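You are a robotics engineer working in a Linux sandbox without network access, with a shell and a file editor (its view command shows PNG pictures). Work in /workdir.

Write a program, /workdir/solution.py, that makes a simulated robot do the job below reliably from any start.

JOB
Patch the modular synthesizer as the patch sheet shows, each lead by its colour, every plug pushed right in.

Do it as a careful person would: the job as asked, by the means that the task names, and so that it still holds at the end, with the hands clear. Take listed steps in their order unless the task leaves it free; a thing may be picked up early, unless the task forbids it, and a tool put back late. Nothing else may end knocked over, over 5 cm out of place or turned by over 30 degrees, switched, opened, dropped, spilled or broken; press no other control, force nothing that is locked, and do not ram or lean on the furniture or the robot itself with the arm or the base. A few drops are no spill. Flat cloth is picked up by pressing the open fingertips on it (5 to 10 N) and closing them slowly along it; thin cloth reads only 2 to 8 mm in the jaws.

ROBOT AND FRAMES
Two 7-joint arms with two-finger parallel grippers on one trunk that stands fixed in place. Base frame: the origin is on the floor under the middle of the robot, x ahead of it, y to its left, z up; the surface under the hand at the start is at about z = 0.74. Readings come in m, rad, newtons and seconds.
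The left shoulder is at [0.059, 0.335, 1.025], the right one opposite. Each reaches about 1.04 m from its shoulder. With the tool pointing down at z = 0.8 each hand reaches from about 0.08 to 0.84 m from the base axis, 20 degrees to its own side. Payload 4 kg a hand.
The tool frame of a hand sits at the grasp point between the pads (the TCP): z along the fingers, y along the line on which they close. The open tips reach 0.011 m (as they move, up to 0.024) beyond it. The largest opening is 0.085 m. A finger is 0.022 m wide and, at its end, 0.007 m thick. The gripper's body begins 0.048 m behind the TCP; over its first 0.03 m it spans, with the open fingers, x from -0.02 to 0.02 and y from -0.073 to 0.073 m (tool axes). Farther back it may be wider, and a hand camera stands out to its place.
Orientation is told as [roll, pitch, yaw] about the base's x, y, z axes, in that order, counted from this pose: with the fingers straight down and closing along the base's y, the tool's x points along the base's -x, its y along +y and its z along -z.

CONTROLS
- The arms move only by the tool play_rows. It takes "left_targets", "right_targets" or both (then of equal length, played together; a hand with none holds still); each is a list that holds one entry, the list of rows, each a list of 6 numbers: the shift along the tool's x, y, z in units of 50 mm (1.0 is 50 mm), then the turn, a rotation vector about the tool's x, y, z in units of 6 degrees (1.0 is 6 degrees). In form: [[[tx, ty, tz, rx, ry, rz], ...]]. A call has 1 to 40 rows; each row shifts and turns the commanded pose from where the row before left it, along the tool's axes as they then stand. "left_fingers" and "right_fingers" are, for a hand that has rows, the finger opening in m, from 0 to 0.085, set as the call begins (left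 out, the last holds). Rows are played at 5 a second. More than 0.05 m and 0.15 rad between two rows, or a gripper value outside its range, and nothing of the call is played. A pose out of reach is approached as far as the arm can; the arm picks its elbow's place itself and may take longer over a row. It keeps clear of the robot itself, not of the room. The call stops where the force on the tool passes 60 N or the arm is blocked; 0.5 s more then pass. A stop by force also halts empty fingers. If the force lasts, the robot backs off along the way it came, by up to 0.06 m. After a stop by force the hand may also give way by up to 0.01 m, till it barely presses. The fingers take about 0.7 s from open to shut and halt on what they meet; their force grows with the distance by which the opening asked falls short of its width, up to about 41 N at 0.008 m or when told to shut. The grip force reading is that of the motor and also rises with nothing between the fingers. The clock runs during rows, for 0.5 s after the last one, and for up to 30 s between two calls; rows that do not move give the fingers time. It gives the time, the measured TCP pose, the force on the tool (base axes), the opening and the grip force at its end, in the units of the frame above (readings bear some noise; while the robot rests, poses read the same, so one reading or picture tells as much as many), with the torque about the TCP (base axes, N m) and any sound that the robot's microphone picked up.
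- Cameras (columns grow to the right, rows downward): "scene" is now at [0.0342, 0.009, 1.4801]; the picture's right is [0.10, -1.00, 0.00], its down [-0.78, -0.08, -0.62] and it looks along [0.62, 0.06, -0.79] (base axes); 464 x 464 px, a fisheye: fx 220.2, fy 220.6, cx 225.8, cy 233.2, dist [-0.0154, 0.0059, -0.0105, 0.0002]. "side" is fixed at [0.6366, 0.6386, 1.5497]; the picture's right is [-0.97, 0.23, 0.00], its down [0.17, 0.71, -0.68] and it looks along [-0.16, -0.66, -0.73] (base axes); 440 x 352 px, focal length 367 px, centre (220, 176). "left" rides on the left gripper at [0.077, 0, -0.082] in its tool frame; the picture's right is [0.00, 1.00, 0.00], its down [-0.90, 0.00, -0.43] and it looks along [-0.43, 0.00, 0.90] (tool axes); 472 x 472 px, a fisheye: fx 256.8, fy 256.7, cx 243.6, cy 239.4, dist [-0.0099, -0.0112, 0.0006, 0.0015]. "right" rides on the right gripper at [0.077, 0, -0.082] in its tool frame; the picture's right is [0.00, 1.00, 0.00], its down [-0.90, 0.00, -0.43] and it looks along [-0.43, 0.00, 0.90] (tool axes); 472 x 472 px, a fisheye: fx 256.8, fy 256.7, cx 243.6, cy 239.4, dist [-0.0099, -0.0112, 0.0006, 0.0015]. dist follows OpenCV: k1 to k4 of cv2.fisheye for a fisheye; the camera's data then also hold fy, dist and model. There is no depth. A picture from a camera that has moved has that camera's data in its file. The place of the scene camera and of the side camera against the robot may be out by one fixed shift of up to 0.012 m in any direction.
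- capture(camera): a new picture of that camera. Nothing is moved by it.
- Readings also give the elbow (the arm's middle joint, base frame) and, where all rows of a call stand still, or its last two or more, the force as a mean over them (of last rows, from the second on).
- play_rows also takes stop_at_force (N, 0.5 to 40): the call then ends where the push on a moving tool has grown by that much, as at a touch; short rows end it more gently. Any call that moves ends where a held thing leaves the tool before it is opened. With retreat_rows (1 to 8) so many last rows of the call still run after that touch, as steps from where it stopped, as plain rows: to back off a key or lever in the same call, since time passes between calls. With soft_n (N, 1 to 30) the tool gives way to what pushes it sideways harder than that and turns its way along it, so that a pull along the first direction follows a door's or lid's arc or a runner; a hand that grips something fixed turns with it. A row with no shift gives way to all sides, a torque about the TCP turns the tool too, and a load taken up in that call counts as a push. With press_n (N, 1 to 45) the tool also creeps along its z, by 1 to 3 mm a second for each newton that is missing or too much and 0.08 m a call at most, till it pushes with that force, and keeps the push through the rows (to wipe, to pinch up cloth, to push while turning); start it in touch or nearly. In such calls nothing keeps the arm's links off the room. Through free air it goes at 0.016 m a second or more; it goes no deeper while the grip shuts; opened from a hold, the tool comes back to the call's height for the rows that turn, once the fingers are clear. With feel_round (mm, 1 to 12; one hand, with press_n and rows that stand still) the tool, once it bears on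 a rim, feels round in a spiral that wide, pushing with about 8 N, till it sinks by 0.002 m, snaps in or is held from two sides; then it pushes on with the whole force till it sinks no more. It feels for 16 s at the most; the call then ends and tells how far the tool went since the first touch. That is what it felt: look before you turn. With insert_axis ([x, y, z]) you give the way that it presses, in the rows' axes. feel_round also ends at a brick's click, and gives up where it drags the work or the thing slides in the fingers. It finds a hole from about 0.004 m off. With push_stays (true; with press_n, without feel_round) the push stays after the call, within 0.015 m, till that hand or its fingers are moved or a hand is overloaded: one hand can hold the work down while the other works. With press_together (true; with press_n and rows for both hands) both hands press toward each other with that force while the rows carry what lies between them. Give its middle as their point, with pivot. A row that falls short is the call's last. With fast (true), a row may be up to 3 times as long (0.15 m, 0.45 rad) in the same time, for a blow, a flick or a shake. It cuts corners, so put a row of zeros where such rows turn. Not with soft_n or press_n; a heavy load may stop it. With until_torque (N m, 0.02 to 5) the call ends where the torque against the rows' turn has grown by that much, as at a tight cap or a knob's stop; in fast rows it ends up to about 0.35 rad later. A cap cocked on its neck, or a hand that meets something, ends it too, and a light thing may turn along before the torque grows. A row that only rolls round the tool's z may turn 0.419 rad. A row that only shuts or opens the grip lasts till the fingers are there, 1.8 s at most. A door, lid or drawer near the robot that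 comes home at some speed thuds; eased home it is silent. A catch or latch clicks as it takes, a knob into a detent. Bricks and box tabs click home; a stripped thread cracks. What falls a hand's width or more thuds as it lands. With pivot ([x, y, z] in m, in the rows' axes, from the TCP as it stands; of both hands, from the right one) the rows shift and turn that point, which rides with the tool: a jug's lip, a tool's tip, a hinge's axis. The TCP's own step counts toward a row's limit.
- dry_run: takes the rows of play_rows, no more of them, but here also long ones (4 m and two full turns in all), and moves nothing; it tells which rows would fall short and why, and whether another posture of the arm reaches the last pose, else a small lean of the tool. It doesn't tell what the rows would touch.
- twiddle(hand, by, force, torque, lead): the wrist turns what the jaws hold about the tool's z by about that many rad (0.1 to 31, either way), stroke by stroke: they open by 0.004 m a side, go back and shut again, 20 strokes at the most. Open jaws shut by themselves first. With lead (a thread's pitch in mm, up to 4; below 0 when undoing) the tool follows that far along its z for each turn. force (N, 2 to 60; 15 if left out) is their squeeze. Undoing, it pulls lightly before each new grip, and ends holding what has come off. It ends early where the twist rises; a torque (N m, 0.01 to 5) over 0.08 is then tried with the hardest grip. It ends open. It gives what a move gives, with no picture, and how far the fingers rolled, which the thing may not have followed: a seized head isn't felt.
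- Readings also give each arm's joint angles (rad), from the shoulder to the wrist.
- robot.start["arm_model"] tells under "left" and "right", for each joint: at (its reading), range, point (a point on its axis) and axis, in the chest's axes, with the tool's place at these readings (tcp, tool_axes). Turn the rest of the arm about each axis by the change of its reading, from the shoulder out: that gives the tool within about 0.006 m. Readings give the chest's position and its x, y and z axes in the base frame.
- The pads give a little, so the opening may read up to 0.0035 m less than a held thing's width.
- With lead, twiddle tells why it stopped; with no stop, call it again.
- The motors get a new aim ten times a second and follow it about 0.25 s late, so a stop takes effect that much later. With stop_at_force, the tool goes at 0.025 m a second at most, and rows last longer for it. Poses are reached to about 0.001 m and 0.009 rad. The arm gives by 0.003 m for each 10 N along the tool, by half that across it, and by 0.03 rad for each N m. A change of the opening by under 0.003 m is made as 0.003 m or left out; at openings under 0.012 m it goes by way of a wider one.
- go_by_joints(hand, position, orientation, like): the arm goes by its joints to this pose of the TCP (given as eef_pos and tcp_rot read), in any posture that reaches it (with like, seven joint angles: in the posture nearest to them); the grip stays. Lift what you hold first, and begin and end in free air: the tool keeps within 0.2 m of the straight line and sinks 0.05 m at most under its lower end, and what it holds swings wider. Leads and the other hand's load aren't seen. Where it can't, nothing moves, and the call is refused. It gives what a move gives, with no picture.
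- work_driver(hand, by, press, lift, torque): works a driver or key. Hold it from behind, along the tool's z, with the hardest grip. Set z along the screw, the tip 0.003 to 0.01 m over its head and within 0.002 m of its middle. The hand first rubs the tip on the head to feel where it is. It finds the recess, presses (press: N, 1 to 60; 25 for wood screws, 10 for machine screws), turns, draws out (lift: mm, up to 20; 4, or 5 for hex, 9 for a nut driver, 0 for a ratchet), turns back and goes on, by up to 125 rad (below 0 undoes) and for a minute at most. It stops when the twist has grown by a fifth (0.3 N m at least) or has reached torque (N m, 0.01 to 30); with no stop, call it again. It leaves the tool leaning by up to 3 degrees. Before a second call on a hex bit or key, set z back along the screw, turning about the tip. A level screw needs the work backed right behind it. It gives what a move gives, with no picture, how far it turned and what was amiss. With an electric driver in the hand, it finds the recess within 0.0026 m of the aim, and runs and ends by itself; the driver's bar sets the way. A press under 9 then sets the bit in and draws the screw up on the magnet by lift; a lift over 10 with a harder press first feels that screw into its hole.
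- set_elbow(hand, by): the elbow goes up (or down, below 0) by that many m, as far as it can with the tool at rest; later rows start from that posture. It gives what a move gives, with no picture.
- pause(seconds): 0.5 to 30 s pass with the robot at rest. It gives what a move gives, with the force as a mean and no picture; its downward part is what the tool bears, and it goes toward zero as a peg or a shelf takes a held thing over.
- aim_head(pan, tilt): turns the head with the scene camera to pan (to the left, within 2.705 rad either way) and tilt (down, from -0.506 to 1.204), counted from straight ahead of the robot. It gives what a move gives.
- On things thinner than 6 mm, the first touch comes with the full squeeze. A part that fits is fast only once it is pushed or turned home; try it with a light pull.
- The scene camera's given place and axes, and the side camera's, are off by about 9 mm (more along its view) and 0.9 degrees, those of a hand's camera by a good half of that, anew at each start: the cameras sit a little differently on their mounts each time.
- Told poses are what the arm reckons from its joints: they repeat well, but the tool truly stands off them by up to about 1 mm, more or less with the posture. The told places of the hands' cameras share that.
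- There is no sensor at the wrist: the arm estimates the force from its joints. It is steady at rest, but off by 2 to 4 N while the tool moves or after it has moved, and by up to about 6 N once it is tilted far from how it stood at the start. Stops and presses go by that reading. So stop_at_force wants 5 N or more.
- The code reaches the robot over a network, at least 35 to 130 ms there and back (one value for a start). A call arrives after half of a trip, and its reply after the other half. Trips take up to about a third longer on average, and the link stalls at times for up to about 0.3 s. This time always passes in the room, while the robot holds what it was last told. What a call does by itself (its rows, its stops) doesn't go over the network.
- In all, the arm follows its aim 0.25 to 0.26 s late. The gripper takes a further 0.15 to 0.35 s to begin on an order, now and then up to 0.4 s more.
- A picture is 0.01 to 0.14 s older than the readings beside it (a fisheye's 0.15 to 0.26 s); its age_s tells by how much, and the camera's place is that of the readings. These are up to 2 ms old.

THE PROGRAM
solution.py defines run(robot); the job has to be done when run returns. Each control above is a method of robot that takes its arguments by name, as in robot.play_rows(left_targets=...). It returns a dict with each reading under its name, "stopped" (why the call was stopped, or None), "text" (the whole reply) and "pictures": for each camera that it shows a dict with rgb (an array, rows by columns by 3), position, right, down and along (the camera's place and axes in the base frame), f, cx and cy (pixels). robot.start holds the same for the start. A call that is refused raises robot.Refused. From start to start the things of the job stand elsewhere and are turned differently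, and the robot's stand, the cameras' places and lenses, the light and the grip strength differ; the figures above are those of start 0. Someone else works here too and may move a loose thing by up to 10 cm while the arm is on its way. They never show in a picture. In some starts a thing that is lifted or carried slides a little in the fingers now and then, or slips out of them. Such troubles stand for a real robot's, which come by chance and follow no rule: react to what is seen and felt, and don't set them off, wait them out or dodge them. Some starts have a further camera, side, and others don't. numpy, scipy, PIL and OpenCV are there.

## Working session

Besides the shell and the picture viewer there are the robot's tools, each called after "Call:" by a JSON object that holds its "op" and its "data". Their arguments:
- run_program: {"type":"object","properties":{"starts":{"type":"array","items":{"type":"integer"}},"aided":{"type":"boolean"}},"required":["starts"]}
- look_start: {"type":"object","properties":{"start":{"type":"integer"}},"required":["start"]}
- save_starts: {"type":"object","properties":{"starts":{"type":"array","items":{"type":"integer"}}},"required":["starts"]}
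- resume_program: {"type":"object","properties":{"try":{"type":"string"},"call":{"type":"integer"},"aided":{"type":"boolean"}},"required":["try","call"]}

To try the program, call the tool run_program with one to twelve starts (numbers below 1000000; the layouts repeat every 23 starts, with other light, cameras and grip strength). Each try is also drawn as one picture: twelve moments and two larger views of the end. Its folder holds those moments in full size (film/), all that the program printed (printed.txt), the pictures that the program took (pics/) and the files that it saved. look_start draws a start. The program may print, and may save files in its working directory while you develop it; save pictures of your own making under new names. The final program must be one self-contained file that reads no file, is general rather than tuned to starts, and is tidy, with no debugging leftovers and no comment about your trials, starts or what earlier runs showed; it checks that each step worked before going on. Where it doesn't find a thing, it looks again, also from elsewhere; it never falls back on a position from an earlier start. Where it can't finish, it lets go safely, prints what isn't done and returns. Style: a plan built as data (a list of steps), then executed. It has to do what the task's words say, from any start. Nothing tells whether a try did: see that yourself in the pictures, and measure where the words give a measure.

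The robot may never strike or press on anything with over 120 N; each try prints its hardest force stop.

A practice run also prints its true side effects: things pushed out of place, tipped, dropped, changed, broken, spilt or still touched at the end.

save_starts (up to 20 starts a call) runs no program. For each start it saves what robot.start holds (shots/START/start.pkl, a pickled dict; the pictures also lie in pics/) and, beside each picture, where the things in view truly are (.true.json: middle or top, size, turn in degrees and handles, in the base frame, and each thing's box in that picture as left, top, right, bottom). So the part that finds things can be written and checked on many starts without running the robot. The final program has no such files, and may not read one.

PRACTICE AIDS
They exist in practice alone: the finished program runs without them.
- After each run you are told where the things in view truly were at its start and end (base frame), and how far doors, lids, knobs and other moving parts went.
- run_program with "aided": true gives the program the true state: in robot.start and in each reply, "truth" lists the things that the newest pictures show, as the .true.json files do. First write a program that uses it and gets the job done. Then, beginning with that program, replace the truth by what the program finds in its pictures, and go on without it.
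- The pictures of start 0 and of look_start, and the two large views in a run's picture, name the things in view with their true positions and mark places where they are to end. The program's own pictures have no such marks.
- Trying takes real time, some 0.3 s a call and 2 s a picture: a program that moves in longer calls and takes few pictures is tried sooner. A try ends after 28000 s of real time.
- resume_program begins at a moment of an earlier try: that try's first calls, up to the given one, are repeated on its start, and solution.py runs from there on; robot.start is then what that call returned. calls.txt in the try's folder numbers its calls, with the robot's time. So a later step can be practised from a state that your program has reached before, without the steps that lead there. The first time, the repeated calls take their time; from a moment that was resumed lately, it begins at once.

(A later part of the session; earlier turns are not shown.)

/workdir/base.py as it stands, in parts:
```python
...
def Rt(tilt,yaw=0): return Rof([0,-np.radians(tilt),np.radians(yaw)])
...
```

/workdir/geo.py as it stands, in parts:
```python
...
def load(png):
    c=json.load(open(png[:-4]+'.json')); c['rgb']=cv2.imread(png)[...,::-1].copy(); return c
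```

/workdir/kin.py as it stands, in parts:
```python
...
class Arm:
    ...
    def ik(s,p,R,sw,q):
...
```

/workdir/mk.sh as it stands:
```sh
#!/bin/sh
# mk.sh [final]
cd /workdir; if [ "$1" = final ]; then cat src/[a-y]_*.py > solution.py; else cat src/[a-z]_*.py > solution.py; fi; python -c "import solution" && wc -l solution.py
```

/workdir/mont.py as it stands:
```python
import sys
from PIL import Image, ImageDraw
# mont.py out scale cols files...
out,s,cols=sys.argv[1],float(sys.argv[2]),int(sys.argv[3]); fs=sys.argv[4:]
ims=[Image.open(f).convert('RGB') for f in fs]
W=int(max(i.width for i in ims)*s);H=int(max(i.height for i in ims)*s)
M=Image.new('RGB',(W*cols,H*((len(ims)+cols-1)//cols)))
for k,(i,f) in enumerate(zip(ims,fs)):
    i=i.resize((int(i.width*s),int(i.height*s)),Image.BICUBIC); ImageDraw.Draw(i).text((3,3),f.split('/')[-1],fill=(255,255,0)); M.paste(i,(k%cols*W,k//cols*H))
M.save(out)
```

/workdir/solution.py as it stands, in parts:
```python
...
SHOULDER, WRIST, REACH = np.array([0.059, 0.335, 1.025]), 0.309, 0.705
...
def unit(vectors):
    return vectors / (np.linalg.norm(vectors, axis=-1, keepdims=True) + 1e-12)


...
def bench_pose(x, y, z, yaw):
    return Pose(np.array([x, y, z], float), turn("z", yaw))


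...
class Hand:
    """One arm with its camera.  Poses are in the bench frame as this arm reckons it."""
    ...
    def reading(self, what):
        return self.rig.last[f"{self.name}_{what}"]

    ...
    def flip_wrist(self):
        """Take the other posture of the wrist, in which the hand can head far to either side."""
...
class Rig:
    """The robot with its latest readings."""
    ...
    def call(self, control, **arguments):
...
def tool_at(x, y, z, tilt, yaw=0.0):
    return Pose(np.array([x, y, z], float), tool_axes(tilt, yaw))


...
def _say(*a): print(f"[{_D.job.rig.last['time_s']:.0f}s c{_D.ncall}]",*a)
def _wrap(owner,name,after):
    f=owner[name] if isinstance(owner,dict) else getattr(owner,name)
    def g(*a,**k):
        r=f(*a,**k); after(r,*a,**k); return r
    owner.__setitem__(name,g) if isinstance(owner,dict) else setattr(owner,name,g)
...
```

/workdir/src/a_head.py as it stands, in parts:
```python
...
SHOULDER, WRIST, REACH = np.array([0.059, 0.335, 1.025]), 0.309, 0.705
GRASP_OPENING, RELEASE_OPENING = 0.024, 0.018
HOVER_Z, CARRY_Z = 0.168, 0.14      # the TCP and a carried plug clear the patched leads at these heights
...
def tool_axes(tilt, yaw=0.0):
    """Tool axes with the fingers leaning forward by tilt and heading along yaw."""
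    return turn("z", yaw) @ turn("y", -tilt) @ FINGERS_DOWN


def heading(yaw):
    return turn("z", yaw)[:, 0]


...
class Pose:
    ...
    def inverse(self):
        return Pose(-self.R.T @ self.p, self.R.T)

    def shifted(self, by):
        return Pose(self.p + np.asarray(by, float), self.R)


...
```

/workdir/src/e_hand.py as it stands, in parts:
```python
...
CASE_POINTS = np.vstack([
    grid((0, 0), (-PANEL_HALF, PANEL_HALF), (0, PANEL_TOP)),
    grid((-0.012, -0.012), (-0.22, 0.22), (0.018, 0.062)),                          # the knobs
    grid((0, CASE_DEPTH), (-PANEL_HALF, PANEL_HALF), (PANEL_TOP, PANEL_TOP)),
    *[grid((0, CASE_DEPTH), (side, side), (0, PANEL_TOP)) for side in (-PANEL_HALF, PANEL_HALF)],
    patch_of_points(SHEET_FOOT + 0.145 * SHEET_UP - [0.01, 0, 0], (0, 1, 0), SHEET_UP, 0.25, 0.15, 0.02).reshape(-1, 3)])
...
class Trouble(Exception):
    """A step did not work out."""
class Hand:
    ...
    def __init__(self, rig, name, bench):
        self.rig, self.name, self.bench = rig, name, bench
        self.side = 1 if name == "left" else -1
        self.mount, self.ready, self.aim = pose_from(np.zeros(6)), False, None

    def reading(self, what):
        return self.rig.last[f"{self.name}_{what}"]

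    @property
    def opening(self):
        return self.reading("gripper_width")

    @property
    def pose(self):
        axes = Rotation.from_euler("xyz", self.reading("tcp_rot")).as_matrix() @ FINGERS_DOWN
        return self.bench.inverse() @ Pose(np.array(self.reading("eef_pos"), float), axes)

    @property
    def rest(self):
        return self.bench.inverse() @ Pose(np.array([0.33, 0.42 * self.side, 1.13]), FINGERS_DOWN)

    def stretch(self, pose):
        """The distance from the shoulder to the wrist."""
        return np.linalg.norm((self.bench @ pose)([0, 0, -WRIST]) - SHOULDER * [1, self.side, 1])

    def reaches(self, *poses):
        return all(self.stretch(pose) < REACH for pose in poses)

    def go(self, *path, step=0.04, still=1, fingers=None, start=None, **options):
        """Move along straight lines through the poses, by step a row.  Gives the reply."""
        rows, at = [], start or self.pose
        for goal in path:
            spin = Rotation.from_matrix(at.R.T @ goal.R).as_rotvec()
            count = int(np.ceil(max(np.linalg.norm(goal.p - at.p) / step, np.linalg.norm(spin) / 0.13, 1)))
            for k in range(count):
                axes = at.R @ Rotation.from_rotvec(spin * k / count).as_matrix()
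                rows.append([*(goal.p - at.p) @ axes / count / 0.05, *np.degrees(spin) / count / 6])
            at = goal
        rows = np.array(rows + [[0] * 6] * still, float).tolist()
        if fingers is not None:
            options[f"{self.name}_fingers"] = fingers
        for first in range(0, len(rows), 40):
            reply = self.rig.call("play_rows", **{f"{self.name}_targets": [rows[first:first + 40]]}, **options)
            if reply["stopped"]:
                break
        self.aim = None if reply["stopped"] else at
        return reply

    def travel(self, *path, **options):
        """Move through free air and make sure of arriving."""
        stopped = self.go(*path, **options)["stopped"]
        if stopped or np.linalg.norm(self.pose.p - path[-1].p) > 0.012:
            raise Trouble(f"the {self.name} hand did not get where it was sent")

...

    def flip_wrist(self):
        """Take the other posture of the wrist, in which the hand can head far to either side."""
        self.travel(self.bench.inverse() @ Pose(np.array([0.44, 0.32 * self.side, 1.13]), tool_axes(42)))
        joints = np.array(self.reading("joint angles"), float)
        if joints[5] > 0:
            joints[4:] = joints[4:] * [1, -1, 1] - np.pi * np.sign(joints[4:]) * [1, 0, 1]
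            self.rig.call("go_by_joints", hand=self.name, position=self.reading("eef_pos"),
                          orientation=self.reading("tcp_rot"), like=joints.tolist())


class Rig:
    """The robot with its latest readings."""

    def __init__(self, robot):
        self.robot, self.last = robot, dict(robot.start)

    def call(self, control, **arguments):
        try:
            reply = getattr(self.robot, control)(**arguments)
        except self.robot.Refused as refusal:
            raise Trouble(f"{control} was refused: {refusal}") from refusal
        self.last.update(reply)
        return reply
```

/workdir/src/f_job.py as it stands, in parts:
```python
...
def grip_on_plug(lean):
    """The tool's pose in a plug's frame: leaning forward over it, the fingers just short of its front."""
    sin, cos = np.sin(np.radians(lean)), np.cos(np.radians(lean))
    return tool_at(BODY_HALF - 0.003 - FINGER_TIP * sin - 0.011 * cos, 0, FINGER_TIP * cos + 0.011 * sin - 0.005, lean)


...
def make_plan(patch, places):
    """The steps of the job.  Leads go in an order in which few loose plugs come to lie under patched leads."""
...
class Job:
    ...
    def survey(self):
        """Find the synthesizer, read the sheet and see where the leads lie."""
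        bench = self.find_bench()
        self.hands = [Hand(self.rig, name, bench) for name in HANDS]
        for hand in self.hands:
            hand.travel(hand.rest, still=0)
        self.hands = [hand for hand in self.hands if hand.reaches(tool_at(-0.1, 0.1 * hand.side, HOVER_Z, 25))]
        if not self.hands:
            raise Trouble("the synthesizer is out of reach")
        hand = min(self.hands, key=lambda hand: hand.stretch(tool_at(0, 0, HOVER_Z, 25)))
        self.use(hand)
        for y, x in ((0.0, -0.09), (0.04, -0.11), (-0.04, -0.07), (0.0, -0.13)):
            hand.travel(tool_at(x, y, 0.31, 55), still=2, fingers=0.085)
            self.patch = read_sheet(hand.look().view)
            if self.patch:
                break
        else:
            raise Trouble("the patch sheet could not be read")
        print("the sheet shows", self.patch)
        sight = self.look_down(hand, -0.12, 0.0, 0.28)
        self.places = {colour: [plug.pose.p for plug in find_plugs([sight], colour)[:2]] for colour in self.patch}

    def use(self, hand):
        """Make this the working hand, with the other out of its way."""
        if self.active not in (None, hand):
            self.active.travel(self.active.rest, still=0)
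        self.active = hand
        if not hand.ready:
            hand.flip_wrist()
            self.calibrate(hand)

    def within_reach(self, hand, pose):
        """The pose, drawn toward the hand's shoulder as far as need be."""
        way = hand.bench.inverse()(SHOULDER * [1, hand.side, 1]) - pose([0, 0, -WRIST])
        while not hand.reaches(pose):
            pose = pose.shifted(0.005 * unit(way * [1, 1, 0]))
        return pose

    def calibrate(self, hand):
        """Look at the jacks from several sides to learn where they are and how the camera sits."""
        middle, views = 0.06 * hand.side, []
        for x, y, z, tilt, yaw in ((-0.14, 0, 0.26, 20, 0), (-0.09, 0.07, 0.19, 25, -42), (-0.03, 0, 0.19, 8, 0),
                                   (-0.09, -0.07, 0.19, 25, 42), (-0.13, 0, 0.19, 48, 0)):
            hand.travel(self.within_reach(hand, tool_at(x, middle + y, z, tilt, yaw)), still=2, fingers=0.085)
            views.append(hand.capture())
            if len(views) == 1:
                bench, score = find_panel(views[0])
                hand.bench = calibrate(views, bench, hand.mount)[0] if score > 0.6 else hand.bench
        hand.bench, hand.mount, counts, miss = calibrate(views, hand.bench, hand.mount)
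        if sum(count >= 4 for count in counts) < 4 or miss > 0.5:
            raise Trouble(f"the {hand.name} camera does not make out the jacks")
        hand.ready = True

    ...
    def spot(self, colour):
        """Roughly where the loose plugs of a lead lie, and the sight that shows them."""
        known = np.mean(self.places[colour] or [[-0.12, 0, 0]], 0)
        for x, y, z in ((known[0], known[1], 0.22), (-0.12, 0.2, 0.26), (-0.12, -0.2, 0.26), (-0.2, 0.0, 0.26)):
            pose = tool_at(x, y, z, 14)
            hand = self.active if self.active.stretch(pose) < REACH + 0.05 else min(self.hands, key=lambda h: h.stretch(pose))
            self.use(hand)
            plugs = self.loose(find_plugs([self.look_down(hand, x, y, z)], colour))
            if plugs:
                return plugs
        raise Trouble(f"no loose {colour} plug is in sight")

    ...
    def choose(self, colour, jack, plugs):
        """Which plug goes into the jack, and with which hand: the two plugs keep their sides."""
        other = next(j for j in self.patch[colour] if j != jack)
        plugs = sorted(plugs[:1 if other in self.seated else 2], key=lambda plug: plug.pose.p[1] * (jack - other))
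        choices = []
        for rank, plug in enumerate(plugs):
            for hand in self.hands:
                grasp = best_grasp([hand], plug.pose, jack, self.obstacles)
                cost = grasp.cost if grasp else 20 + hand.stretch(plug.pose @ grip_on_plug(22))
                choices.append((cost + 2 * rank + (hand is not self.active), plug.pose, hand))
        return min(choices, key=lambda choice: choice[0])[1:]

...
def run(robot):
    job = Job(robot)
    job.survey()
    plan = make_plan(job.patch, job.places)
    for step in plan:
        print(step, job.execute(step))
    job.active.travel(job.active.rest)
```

Call:
{"op": "run_program", "data": {"starts": [0], "aided": true}}

```text
start 0: the program crashed; ended at 26 s after 7 calls; force stops 0; side effects: none; picture: runs/012_start0/film.png
truly, at the start (base frame, m): yellow patch lead middle [0.436, 0.32, 0.742]; yellow patch plug middle [0.546, 0.339, 0.746], turned -94.0 degrees; yellow patch plug middle [0.541, 0.285, 0.746], turned -94.0 degrees; green patch lead middle [0.528, 0.168, 0.743]; green patch plug middle [0.632, 0.206, 0.746], turned -84.0 degrees; green patch plug middle [0.638, 0.153, 0.746], turned -84.0 degrees; red patch lead middle [0.468, 0.091, 0.743]; red patch plug middle [0.579, 0.095, 0.746], turned -101.0 degrees; red patch plug middle [0.568, 0.043, 0.746], turned -103.0 degrees; white patch lead middle [0.557, 0.026, 0.744]; white patch plug middle [0.659, 0.082, 0.746], turned -74.0 degrees; white patch plug middle [0.661, 0.028, 0.746], turned -73.0 degrees; blue patch lead middle [0.558, -0.048, 0.744]; blue patch plug middle [0.661, -0.032, 0.746], turned -96.0 degrees; blue patch plug middle [0.668, -0.085, 0.746], turned -97.0 degrees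; orange patch lead middle [0.591, -0.342, 0.743]
truly, at the end (base frame, m): yellow patch lead middle [0.436, 0.32, 0.742]; yellow patch plug middle [0.546, 0.339, 0.746], turned -94.0 degrees; yellow patch plug middle [0.541, 0.285, 0.746], turned -94.0 degrees; green patch lead middle [0.528, 0.168, 0.743]; green patch plug middle [0.632, 0.206, 0.746], turned -84.0 degrees; green patch plug middle [0.638, 0.153, 0.746], turned -84.0 degrees; red patch lead middle [0.468, 0.091, 0.743]; red patch plug middle [0.579, 0.095, 0.746], turned -101.0 degrees; red patch plug middle [0.568, 0.043, 0.746], turned -103.0 degrees; white patch lead middle [0.557, 0.026, 0.744]; white patch plug middle [0.659, 0.082, 0.746], turned -74.0 degrees; white patch plug middle [0.661, 0.028, 0.746], turned -73.0 degrees; blue patch lead middle [0.558, -0.048, 0.744]; blue patch plug middle [0.661, -0.032, 0.746], turned -96.0 degrees; blue patch plug middle [0.668, -0.085, 0.746], turned -97.0 degrees; orange patch lead middle [0.591, -0.342, 0.743]
real clock 03:02:28
[24s c6] calib [0.701  0.0157 0.7392] -0.54 [-0.0014  0.5724 -0.5639] [-0.0609  0.1661  0.1689] [15] 0.035 real 13
[26s c7]     play_rows  {'left hand out of reach, approached as far as the arm can': 'row 3 (row 3: joint 3, 5 at its end (1 is at the shoulder); short by 0.019 m and 0.14 rad)'}
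Traceback (most recent call last):
  File "solution.py", line 992, in run
    print('real clock',_tm.strftime('%H:%M:%S')); _run(robot); _dump(); _say('end; real',round(_tm.time()-_D.t0),_tm.strftime('%H:%M:%S'))
                                                  ~~~~^^^^^^^
  File "solution.py", line 931, in run
    job.survey()
    ~~~~~~~~~~^^
  File "solution.py", line 753, in survey
    self.use(hand)
    ~~~~~~~~^^^^^^
  File "solution.py", line 772, in use
    self.calibrate(hand)
    ~~~~~~~~~~~~~~^^^^^^
  File "solution.py", line 786, in calibrate
    hand.travel(self.within_reach(hand, tool_at(x, middle + y, z, tilt, yaw)), still=2, fingers=0.085)
    ~~~~~~~~~~~^^^^^^^^^^^^^^^^^^^^^^^^^^^^^^^^^^^^^^^^^^^^^^^^^^^^^^^^^^^^^^^^^^^^^^^^^^^^^^^^^^^^^^^
  File "solution.py", line 591, in travel
    raise Trouble(f"the {self.name} hand did not get where it was sent")
<run_path>.Trouble: the left hand did not get where it was sent
```

```bash
cd /workdir && cat > body.py <<'E'

np.set_printoptions(suppress=True,linewidth=220,precision=3)
def run(robot):
    rig=Rig(robot); B=bench_pose(0.701,0.02,0.74,0)
    h=Hand(rig,'left',B); r=Hand(rig,'right',B); r.go(r.rest)
    def sw():
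        P=h.bench@h.pose; w=P([0,0,-WRIST]); d=unit(w-SHOULDER); side=unit(np.cross([0,0,1],d)); up=np.cross(d,side); e=np.array(h.reading('elbow'))-SHOULDER
        return round(np.degrees(np.arctan2(e@side,e@up))),round(np.linalg.norm(w-SHOULDER),2)
    def go(*a):
        rep=h.go(tool_at(*a)); print(a,np.array(h.reading('joint angles')),sw(),rep['time_s'],[v for k,v in rep.items() if 'reach' in k])
    h.go(h.rest); print(h.reading('joint angles'),sw())
    h.flip_wrist(); print(h.reading('joint angles'),sw())
    go(-0.14,0.06,0.26,20,0)
    print(robot.dry_run(left_targets=[[[0,0,0,0,0,7]]]))
    go(-0.09,0.13,0.19,25,-42)
    go(-0.03,0.06,0.19,8,0)
    for by in (0.2,-0.1):
        rep=rig.call('set_elbow',hand='left',by=by); print('elbow',by,h.reading('joint angles'),sw(),rep['time_s'])
    for a in [(-0.09,0.13,0.19,25,-42),(-0.09,0.13,0.19,25,-90),(-0.09,0.13,0.19,25,0),(-0.09,0.13,0.19,25,90),(-0.09,0.13,0.19,25,0),(-0.05,-0.05,0.17,14,0),(-0.2,0.33,0.17,14,0),(-0.3,0.33,0.17,22,0),(-0.3,0.33,0.17,22,-60),(-0.3,0.33,0.17,22,60),(-0.05,0.1,0.17,22,0)]: go(*a)
E
cat src/[a-y]_*.py body.py > solution.py
```

```text
(no output)
```

Call:
{"op": "run_program", "data": {"starts": [0], "aided": true}}

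```text
start 0: the program ran to its end; ended at 50 s after 21 calls; force stops 0; side effects: none; picture: runs/013_start0/film.png
truly, at the start (base frame, m): yellow patch lead middle [0.436, 0.32, 0.742]; yellow patch plug middle [0.546, 0.339, 0.746], turned -94.0 degrees; yellow patch plug middle [0.541, 0.285, 0.746], turned -94.0 degrees; green patch lead middle [0.528, 0.168, 0.743]; green patch plug middle [0.632, 0.206, 0.746], turned -84.0 degrees; green patch plug middle [0.638, 0.153, 0.746], turned -84.0 degrees; red patch lead middle [0.468, 0.091, 0.743]; red patch plug middle [0.579, 0.095, 0.746], turned -101.0 degrees; red patch plug middle [0.568, 0.043, 0.746], turned -103.0 degrees; white patch lead middle [0.557, 0.026, 0.744]; white patch plug middle [0.659, 0.082, 0.746], turned -74.0 degrees; white patch plug middle [0.661, 0.028, 0.746], turned -73.0 degrees; blue patch lead middle [0.558, -0.048, 0.744]; blue patch plug middle [0.661, -0.032, 0.746], turned -96.0 degrees; blue patch plug middle [0.668, -0.085, 0.746], turned -97.0 degrees; orange patch lead middle [0.591, -0.342, 0.743]
truly, at the end (base frame, m): yellow patch lead middle [0.436, 0.32, 0.742]; yellow patch plug middle [0.546, 0.339, 0.746], turned -94.0 degrees; yellow patch plug middle [0.541, 0.285, 0.746], turned -94.0 degrees; green patch lead middle [0.528, 0.168, 0.743]; green patch plug middle [0.632, 0.206, 0.746], turned -84.0 degrees; green patch plug middle [0.638, 0.153, 0.746], turned -84.0 degrees; red patch lead middle [0.468, 0.091, 0.743]; red patch plug middle [0.579, 0.095, 0.746], turned -101.0 degrees; red patch plug middle [0.568, 0.043, 0.746], turned -103.0 degrees; white patch lead middle [0.557, 0.026, 0.744]; white patch plug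 middle [0.659, 0.082, 0.746], turned -74.0 degrees; white patch plug middle [0.661, 0.028, 0.746], turned -73.0 degrees; blue patch lead middle [0.558, -0.048, 0.744]; blue patch plug middle [0.661, -0.032, 0.746], turned -96.0 degrees; blue patch plug middle [0.668, -0.085, 0.746], turned -97.0 degrees; orange patch lead middle [0.591, -0.342, 0.743]
ilt': 90, 'foot_top_z': [0.74, 0.752]}, {'name': 'orange patch lead', 'centre': [0.591, -0.342, 0.743], 'corners': [[0.524, -0.347, 0.742], [0.536, -0.381, 0.742], [0.679, -0.338, 0.746], [0.66, -0.287, 0.746]], 'top_z': 0.746}], 'pictures': {}}
(-0.09, 0.13, 0.19, 25, -42) [-2.648 -0.429 -3.039  1.621 -3.077 -0.721 -0.218] (-5, np.float64(0.52)) 24.9 ['row 3 (row 3: joint 3, 5 at its end (1 is at the shoulder); short by 0.02 m and 0.14 rad)']
(-0.03, 0.06, 0.19, 8, 0) [-2.66  -0.641 -3.035  1.3   -3.081 -0.96  -0.33 ] (-6, np.float64(0.59)) 25.9 ['row 2 (row 2: joint 3, 5 at its end (1 is at the shoulder); short by 0.013 m and 0.052 rad)']
elbow 0.2 [-2.66, -0.637, -3.033, 1.304, -3.081, -0.955, -0.33] (-6, np.float64(0.59)) 26.7
elbow -0.1 [-2.66, -0.637, -3.033, 1.304, -3.081, -0.955, -0.33] (-6, np.float64(0.59)) 27.6
(-0.09, 0.13, 0.19, 25, -42) [-2.679 -0.602 -3.051  1.395 -3.063 -0.862 -0.237] (-6, np.float64(0.57)) 28.5 ['row 2 (row 2: joint 3, 5 at its end (1 is at the shoulder); short by 0.012 m and 0.122 rad)']
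(-0.09, 0.13, 0.19, 25, -90) [-2.704 -0.579 -3.079  1.449 -3.051 -0.805 -0.127] (-4, np.float64(0.56)) 29.5 ['row 2 (row 2: joint 3, 5 at its end (1 is at the shoulder); short by 0.006 m and 0.14 rad)']
(-0.09, 0.13, 0.19, 25, 0) [-2.632 -0.506 -2.916  1.693 -3.072 -0.538 -0.387] (-9, np.float64(0.5)) 30.8 []
(-0.09, 0.13, 0.19, 25, 90) [-2.498 -0.922 -2.702  0.916 -3.081 -1.506 -1.918] (-23, np.float64(0.66)) 34.2 []
(-0.09, 0.13, 0.19, 25, 0) [-2.728 -0.501 -3.053  1.695 -2.937 -0.546 -0.497] (-5, np.float64(0.5)) 37.5 []
(-0.05, -0.05, 0.17, 14, 0) [-2.541 -0.883 -3.079  0.951 -3.044 -1.103 -0.602] (-6, np.float64(0.66)) 40.0 []
(-0.2, 0.33, 0.17, 14, 0) [-2.848 -0.45  -3.04   1.794 -3.079 -0.656 -0.253] (-5, np.float64(0.47)) 42.3 ['row 8 (row 8: joint 3, 5 at its end (1 is at the shoulder); short by 0.026 m and 0.035 rad)']
(-0.3, 0.33, 0.17, 22, 0) [-2.995 -0.222 -3.04   2.187 -3.075 -0.405 -0.117] (-4, np.float64(0.35)) 44.4 ['row 4 (row 4: joint 3, 5 at its end (1 is at the shoulder); short by 0.04 m and 0.035 rad)']
(-0.3, 0.33, 0.17, 22, -60) [-2.997 -0.215 -3.044  2.201 -3.068 -0.387 -0.096] (-4, np.float64(0.35)) 45.2 ['row 1 (row 1: joint 3, 5 at its end (1 is at the shoulder); short by 0.007 m and 0.087 rad)']
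(-0.3, 0.33, 0.17, 22, 60) [-2.409 -0.264 -2.499  2.204 -2.793 -0.6   -1.44 ] (-13, np.float64(0.34)) 47.7 []
(-0.05, 0.1, 0.17, 22, 0) [-2.737 -0.644 -3.081  1.48  -2.986 -0.667 -0.475] (-4, np.float64(0.55)) 50.4 []
```

```bash
cd /workdir && cut -c1-400 runs/013_start0/printed.txt | head -4; python - <<'E'
import pickle,numpy as np
from kin import *
np.set_printoptions(suppress=True,linewidth=200,precision=2)
for i in [0,1,2,4,6,21,22]:
    d=pickle.load(open(f'shots/{i}/start.pkl','rb')); print(i,d['left_eef_pos'],d['left_joint angles'],d['right_eef_pos'],d['right_joint angles'])
d=pickle.load(open('shots/0/start.pkl','rb'))
for h,s in (('left',1),('right',-1)):
    A=Arm(d['arm_model'][h],np.array(d['chest position']))
    q=A.at.copy(); q[4]-=np.pi; q[5]*=-1; q[6]-=np.pi
    for p,t in [((0.48,0.5,1.1),15),((0.52,0.46,1.08),25),((0.54,0.46,1.08),30)]:
        for sw in (0,15,30):
            print(h,p,t,sw,A.ik(np.array(p)*[1,s,1],Rt(t,0),np.radians(sw*s),q))
E
python mont.py v/m.png 1.3 3 shots/{4,6,21}/pics/000_scene.png
```

```text
[-1.691, 0.431, -1.925, 1.634, 0.405, 1.656, 2.913] (39, np.float64(0.5))
[-1.845, 0.501, -2.396, 2.077, -2.271, -0.913, -0.869] (36, np.float64(0.38))
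(-0.14, 0.06, 0.26, 20, 0) [-2.478 -0.44  -2.916  1.517 -3.058 -0.885 -0.518] (-9, np.float64(0.54)) 23.7 []
{'stopped': None, 'text': 'every row is in reach', 'every row is in reach': '', 'truth': [{'name': 'yellow patch lead', 'centre': [0.436, 0.32, 0.742], 'corners': [[0.369, 0.31, 0.741], [0.518, 0.287, 0.746], [0.522, 0.341, 0.746], [0.37, 0.342, 0.741]], 'top_z': 0.746}, {'name': 'yellow patch plug', 'centre': [0.546, 0.339, 0.746], 'size': [0.012, 0.012, 0.052], 'yaw': -94.0, 'tilt': 90, 'foot_to
0 [0.4197, 0.1874, 1.1305] [-0.178, 0.241, -0.733, 1.377, 0.159, 1.585, 2.604] [0.4265, -0.1734, 1.1464] [-0.019, 0.246, -0.574, 1.293, 0.134, 1.639, 2.609]
1 [0.4005, 0.2264, 1.1606] [-0.073, 0.12, -0.424, 1.374, 0.047, 1.655, 2.794] [0.4411, -0.1299, 1.0907] [0.11, 0.33, -0.538, 1.365, 0.168, 1.492, 2.505]
2 [0.4022, 0.3655, 1.1077] [1.899, -0.574, 1.314, 1.611, 0.557, 1.674, 2.574] [0.4756, -0.561, 1.0653] [-0.106, 0.435, 0.653, 1.312, -0.26, 1.478, -2.403]
4 [0.4535, -0.0766, 1.0367] [0.791, 0.642, -0.017, 0.979, 0.01, 1.52, 2.335] [0.4396, -0.4949, 1.1087] [0.154, 0.276, 0.782, 1.401, -0.194, 1.541, -2.527]
6 [0.4068, 0.477, 1.1472] [-0.098, 0.147, 0.372, 1.382, -0.051, 1.621, -2.679] [0.3695, 0.0708, 1.1448] [0.906, 0.489, -0.009, 0.897, 0.003, 1.756, 2.229]
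21 [0.4344, 0.4521, 1.1209] [0.438, 0.255, 1.016, 1.431, -0.218, 1.573, -2.58] [0.3741, 0.042, 1.0369] [0.873, 0.436, 0.01, 1.326, -0.005, 1.379, 2.278]
22 [0.3999, 0.2265, 1.1437] [-0.703, 0.431, -1.543, 1.415, 0.435, 1.7, 2.365] [0.443, -0.122, 1.1273] [0.218, 0.323, -0.415, 1.239, 0.129, 1.606, 2.532]
left (0.48, 0.5, 1.1) 15 0 [-0.45  0.16  0.02  1.54 -3.27 -1.21  0.5 ]
left (0.48, 0.5, 1.1) 15 15 [-1.12  0.25 -0.85  1.52 -3.02 -1.21  0.28]
left (0.48, 0.5, 1.1) 15 30 [-1.34  0.39 -1.27  1.51 -2.78 -1.25  0.07]
left (0.52, 0.46, 1.08) 25 0 [-0.36  0.12  0.02  1.71 -3.34 -0.91  0.47]
left (0.52, 0.46, 1.08) 25 15 [-1.19  0.23 -0.99  1.69 -3.03 -0.9   0.2 ]
left (0.52, 0.46, 1.08) 25 30 [-1.37  0.39 -1.37  1.69 -2.72 -0.95 -0.07]
left (0.54, 0.46, 1.08) 30 0 [-0.37  0.12  0.01  1.76 -3.41 -0.79  0.53]
left (0.54, 0.46, 1.08) 30 15 [-1.2   0.23 -1.    1.73 -3.05 -0.77  0.21]
left (0.54, 0.46, 1.08) 30 30 [-1.38  0.4  -1.37  1.73 -2.7  -0.83 -0.09]
right (0.48, 0.5, 1.1) 15 0 [-0.45  0.16  0.02  1.54 -3.27 -1.21  0.5 ]
right (0.48, 0.5, 1.1) 15 15 [-1.12  0.25 -0.85  1.52 -3.02 -1.2   0.28]
right (0.48, 0.5, 1.1) 15 30 [-1.34  0.39 -1.27  1.51 -2.78 -1.25  0.07]
right (0.52, 0.46, 1.08) 25 0 [-0.36  0.12  0.02  1.72 -3.34 -0.91  0.47]
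right (0.52, 0.46, 1.08) 25 15 [-1.19  0.23 -1.    1.69 -3.03 -0.9   0.19]
right (0.52, 0.46, 1.08) 25 30 [-1.37  0.39 -1.37  1.69 -2.72 -0.95 -0.07]
right (0.54, 0.46, 1.08) 30 0 [-0.37  0.12  0.02  1.76 -3.41 -0.79  0.53]
right (0.54, 0.46, 1.08) 30 15 [-1.2   0.23 -1.    1.73 -3.05 -0.77  0.21]
right (0.54, 0.46, 1.08) 30 30 [-1.38  0.4  -1.37  1.73 -2.7  -0.83 -0.09]
```

View /workdir/v/m.png

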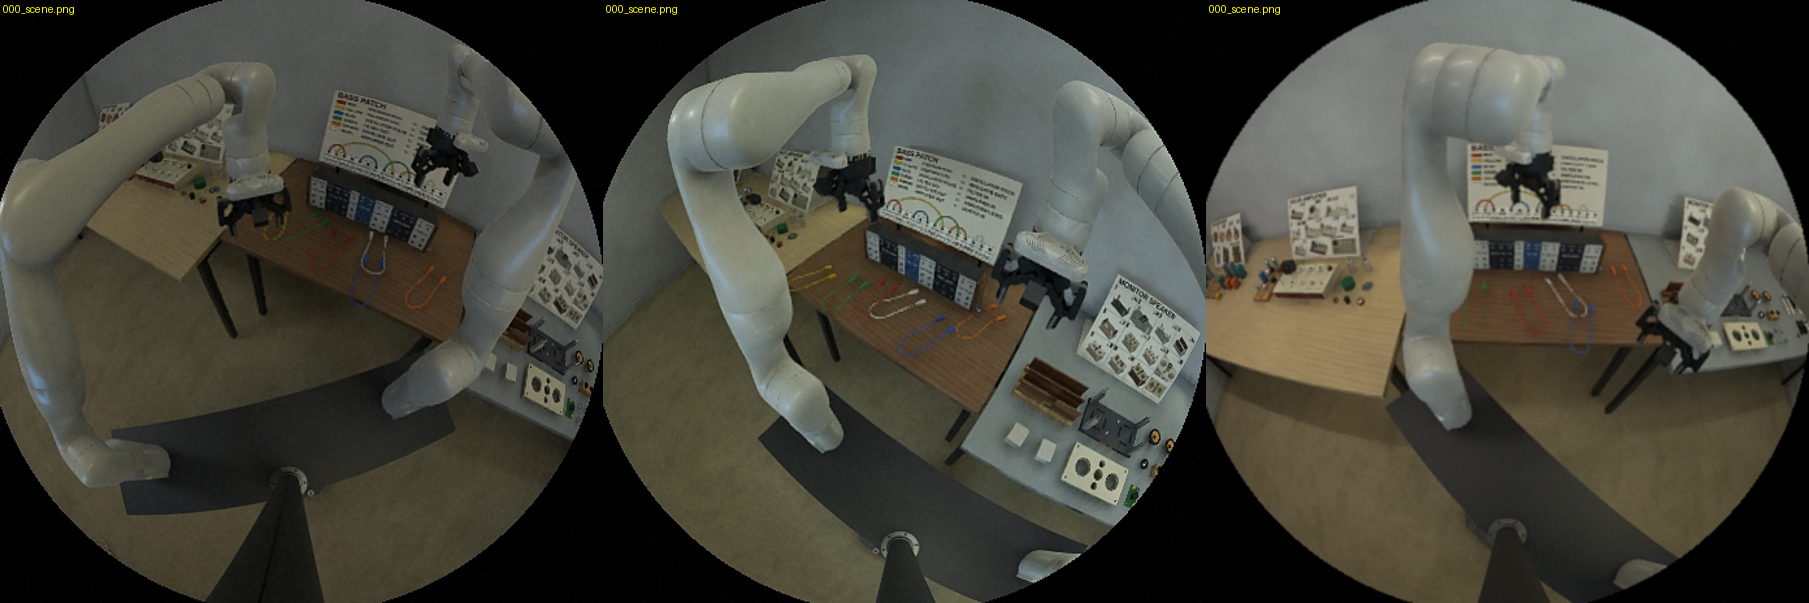

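```bash
cd /workdir && python - <<'E'
import pickle,numpy as np
from kin import *
np.set_printoptions(suppress=True,linewidth=200,precision=2)
d=pickle.load(open('shots/0/start.pkl','rb'))
A=Arm(d['arm_model']['left'],np.array(d['chest position']))
q=A.at.copy(); q[4]-=np.pi; q[5]*=-1; q[6]-=np.pi
for R,z,t in [(0.47,1.05,12),(0.49,1.05,15)]:
  for az in (0,25):
    for yaw in (0,15):
      for sw in (10,20):
        p=np.array([0.059+R*np.cos(np.radians(az)),0.335+R*np.sin(np.radians(az)),z]); print(p,t,az,yaw,sw,A.ik(p,Rt(t,az+yaw),np.radians(sw),q))
E
```

```text
[0.53 0.34 1.05] 12 0 0 10 [-0.39  0.28 -0.5   1.57 -2.98 -1.11 -0.13]
[0.53 0.34 1.05] 12 0 0 20 [-0.64  0.36 -0.87  1.57 -2.8  -1.15 -0.28]
[0.53 0.34 1.05] 12 0 15 10 [-0.34  0.29 -0.49  1.57 -2.91 -1.13 -0.46]
[0.53 0.34 1.05] 12 0 15 20 [-0.59  0.36 -0.86  1.56 -2.74 -1.17 -0.6 ]
[0.48 0.53 1.05] 12 25 0 10 [-0.82  0.29 -0.49  1.57 -2.98 -1.11 -0.13]
[0.48 0.53 1.05] 12 25 0 20 [-1.06  0.36 -0.86  1.56 -2.8  -1.15 -0.28]
[0.48 0.53 1.05] 12 25 15 10 [-0.77  0.29 -0.48  1.56 -2.91 -1.13 -0.46]
[0.48 0.53 1.05] 12 25 15 20 [-1.01  0.36 -0.85  1.55 -2.74 -1.18 -0.6 ]
[0.55 0.34 1.05] 15 0 0 10 [-0.37  0.29 -0.48  1.57 -2.97 -1.05 -0.14]
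[0.55 0.34 1.05] 15 0 0 20 [-0.62  0.37 -0.85  1.56 -2.78 -1.09 -0.29]
[0.55 0.34 1.05] 15 0 15 10 [-0.31  0.3  -0.47  1.56 -2.88 -1.08 -0.48]
[0.55 0.34 1.05] 15 0 15 20 [-0.56  0.37 -0.84  1.55 -2.7  -1.13 -0.63]
[0.5  0.54 1.05] 15 25 0 10 [-0.8   0.3  -0.47  1.56 -2.97 -1.05 -0.14]
[0.5  0.54 1.05] 15 25 0 20 [-1.05  0.37 -0.84  1.56 -2.78 -1.09 -0.29]
[0.5  0.54 1.05] 15 25 15 10 [-0.74  0.3  -0.46  1.56 -2.88 -1.08 -0.48]
[0.5  0.54 1.05] 15 25 15 20 [-0.98  0.37 -0.83  1.55 -2.7  -1.13 -0.63]
```

```bash
cd /workdir && python - <<'E'
s=open('src/e_hand.py').read()
a=s.index("    @property\n    def rest(self):"); b=s.index("    def go(self")
s=s[:a]+'''    @property
    def shoulder(self):
        return self.bench.inverse()(SHOULDER * [1, self.side, 1])

    def strain(self, pose):
        """How far the wrist would be too far from the shoulder (above 0) or too near it (below 0)."""
        x, y, rise = pose([0, 0, -WRIST]) - self.shoulder
        out = np.hypot(x, y)
        return out - np.clip(out, 0.25 + 0.4 * max(rise, 0), np.sqrt(max(REACH ** 2 - rise ** 2, 0)))

    def reaches(self, *poses):
        return not any(self.strain(pose) for pose in poses)

    def within_reach(self, pose):
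        """The pose, shifted toward or away from the shoulder as far as need be."""
        return pose.shifted(-self.strain(pose) * unit((pose([0, 0, -WRIST]) - self.shoulder) * [1, 1, 0]))

'''+s[b:]
a=s.index("    def flip_wrist(self):"); b=s.index("class Rig:")
s=s[:a]+'''    def rest(self, by_joints=False):
        """Go aside, clear of the work.  By joints, the arm also takes the posture that lets it head to either side."""
        for swing in (25, 0, 50, -25):
            place = SHOULDER * [1, self.side, 1] + 0.47 * heading(swing * self.side) + [0, 0, 0.025]
            pose = self.bench.inverse() @ Pose(place, tool_axes(12, swing * self.side))
            if np.linalg.norm(CASE_POINTS - pose.p, axis=1).min() < 0.25:
                continue
            if not by_joints:
                return self.travel(pose, still=0)
            try:
                return self.rig.call("go_by_joints", hand=self.name, position=place.tolist(),
                                     orientation=np.radians([0, -12, swing * self.side]).tolist(),
                                     like=(REST_JOINTS - np.radians(swing) * np.eye(7)[0]).tolist())
            except Trouble as trouble:
                print(trouble)
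        raise Trouble(f"the {self.name} arm finds no way to its resting place")


'''+s[b:]
open('src/e_hand.py','w').write(s)
s=open('src/a_head.py').read()
s=s.replace("GRASP_OPENING,","REST_JOINTS = np.array([-0.52, 0.32, -0.7, 1.57, -2.89, -1.13, -0.2])\nGRASP_OPENING,",1)
open('src/a_head.py','w').write(s)
s=open('src/f_job.py').read()
s=s.replace("            hand.travel(hand.rest, still=0)\n","            hand.rest(by_joints=True)\n")
s=s.replace("if hand.reaches(tool_at(-0.1, 0.1 * hand.side, HOVER_Z, 25))]","if hand.strain(tool_at(-0.05, 0.1 * hand.side, HOVER_Z, 25)) <= 0]")
s=s.replace("hand = min(self.hands, key=lambda hand: hand.stretch(tool_at(0, 0, HOVER_Z, 25)))","hand = min(self.hands, key=lambda hand: np.linalg.norm(hand.shoulder))")
s=s.replace('''        for y, x in ((0.0, -0.09), (0.04, -0.11), (-0.04, -0.07), (0.0, -0.13)):
            hand.travel(tool_at(x, y, 0.31, 55), still=2, fingers=0.085)''','''        for x, y, z in ((-0.03, 0.0, 0.30), (-0.05, 0.04, 0.32), (-0.02, -0.04, 0.28)):
            hand.travel(hand.within_reach(tool_at(x, y, z, 42)), still=2, fingers=0.085)''')
s=s.replace("self.active.travel(self.active.rest, still=0)","self.active.rest()").replace("            hand.flip_wrist()\n","")
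a=s.index("    def within_reach(self"); b=s.index("    def calibrate(self")
s=s[:a]+s[b:]
s=s.replace("self.within_reach(hand, ","hand.within_reach(")
s=s.replace("(-0.13, 0, 0.19, 48, 0)","(-0.08, 0, 0.18, 42, 0)")
s=s.replace("hand = self.active if self.active.stretch(pose) < REACH + 0.05 else min(self.hands, key=lambda h: h.stretch(pose))","hand = min(self.hands, key=lambda h: abs(h.strain(pose)) + 0.06 * (h is not self.active))")
s=s.replace("20 + hand.stretch(plug.pose @ grip_on_plug(22))","20 + 50 * abs(hand.strain(plug.pose @ grip_on_plug(22)))")
s=s.replace("job.active.travel(job.active.rest)","job.active.rest()")
open('src/f_job.py','w').write(s)
E
./mk.sh; cat >> solution.py <<'E'
_wrap(Hand,'travel',lambda r,h,*a,**k:_say('   q',h.name,np.round(h.reading('joint angles'),2)))
def _run(robot):
    job=Job(robot); job.survey()
    for h in job.hands: job.use(h)
    make_plan(job.patch, job.places)
E
```

```text
999 solution.py
```

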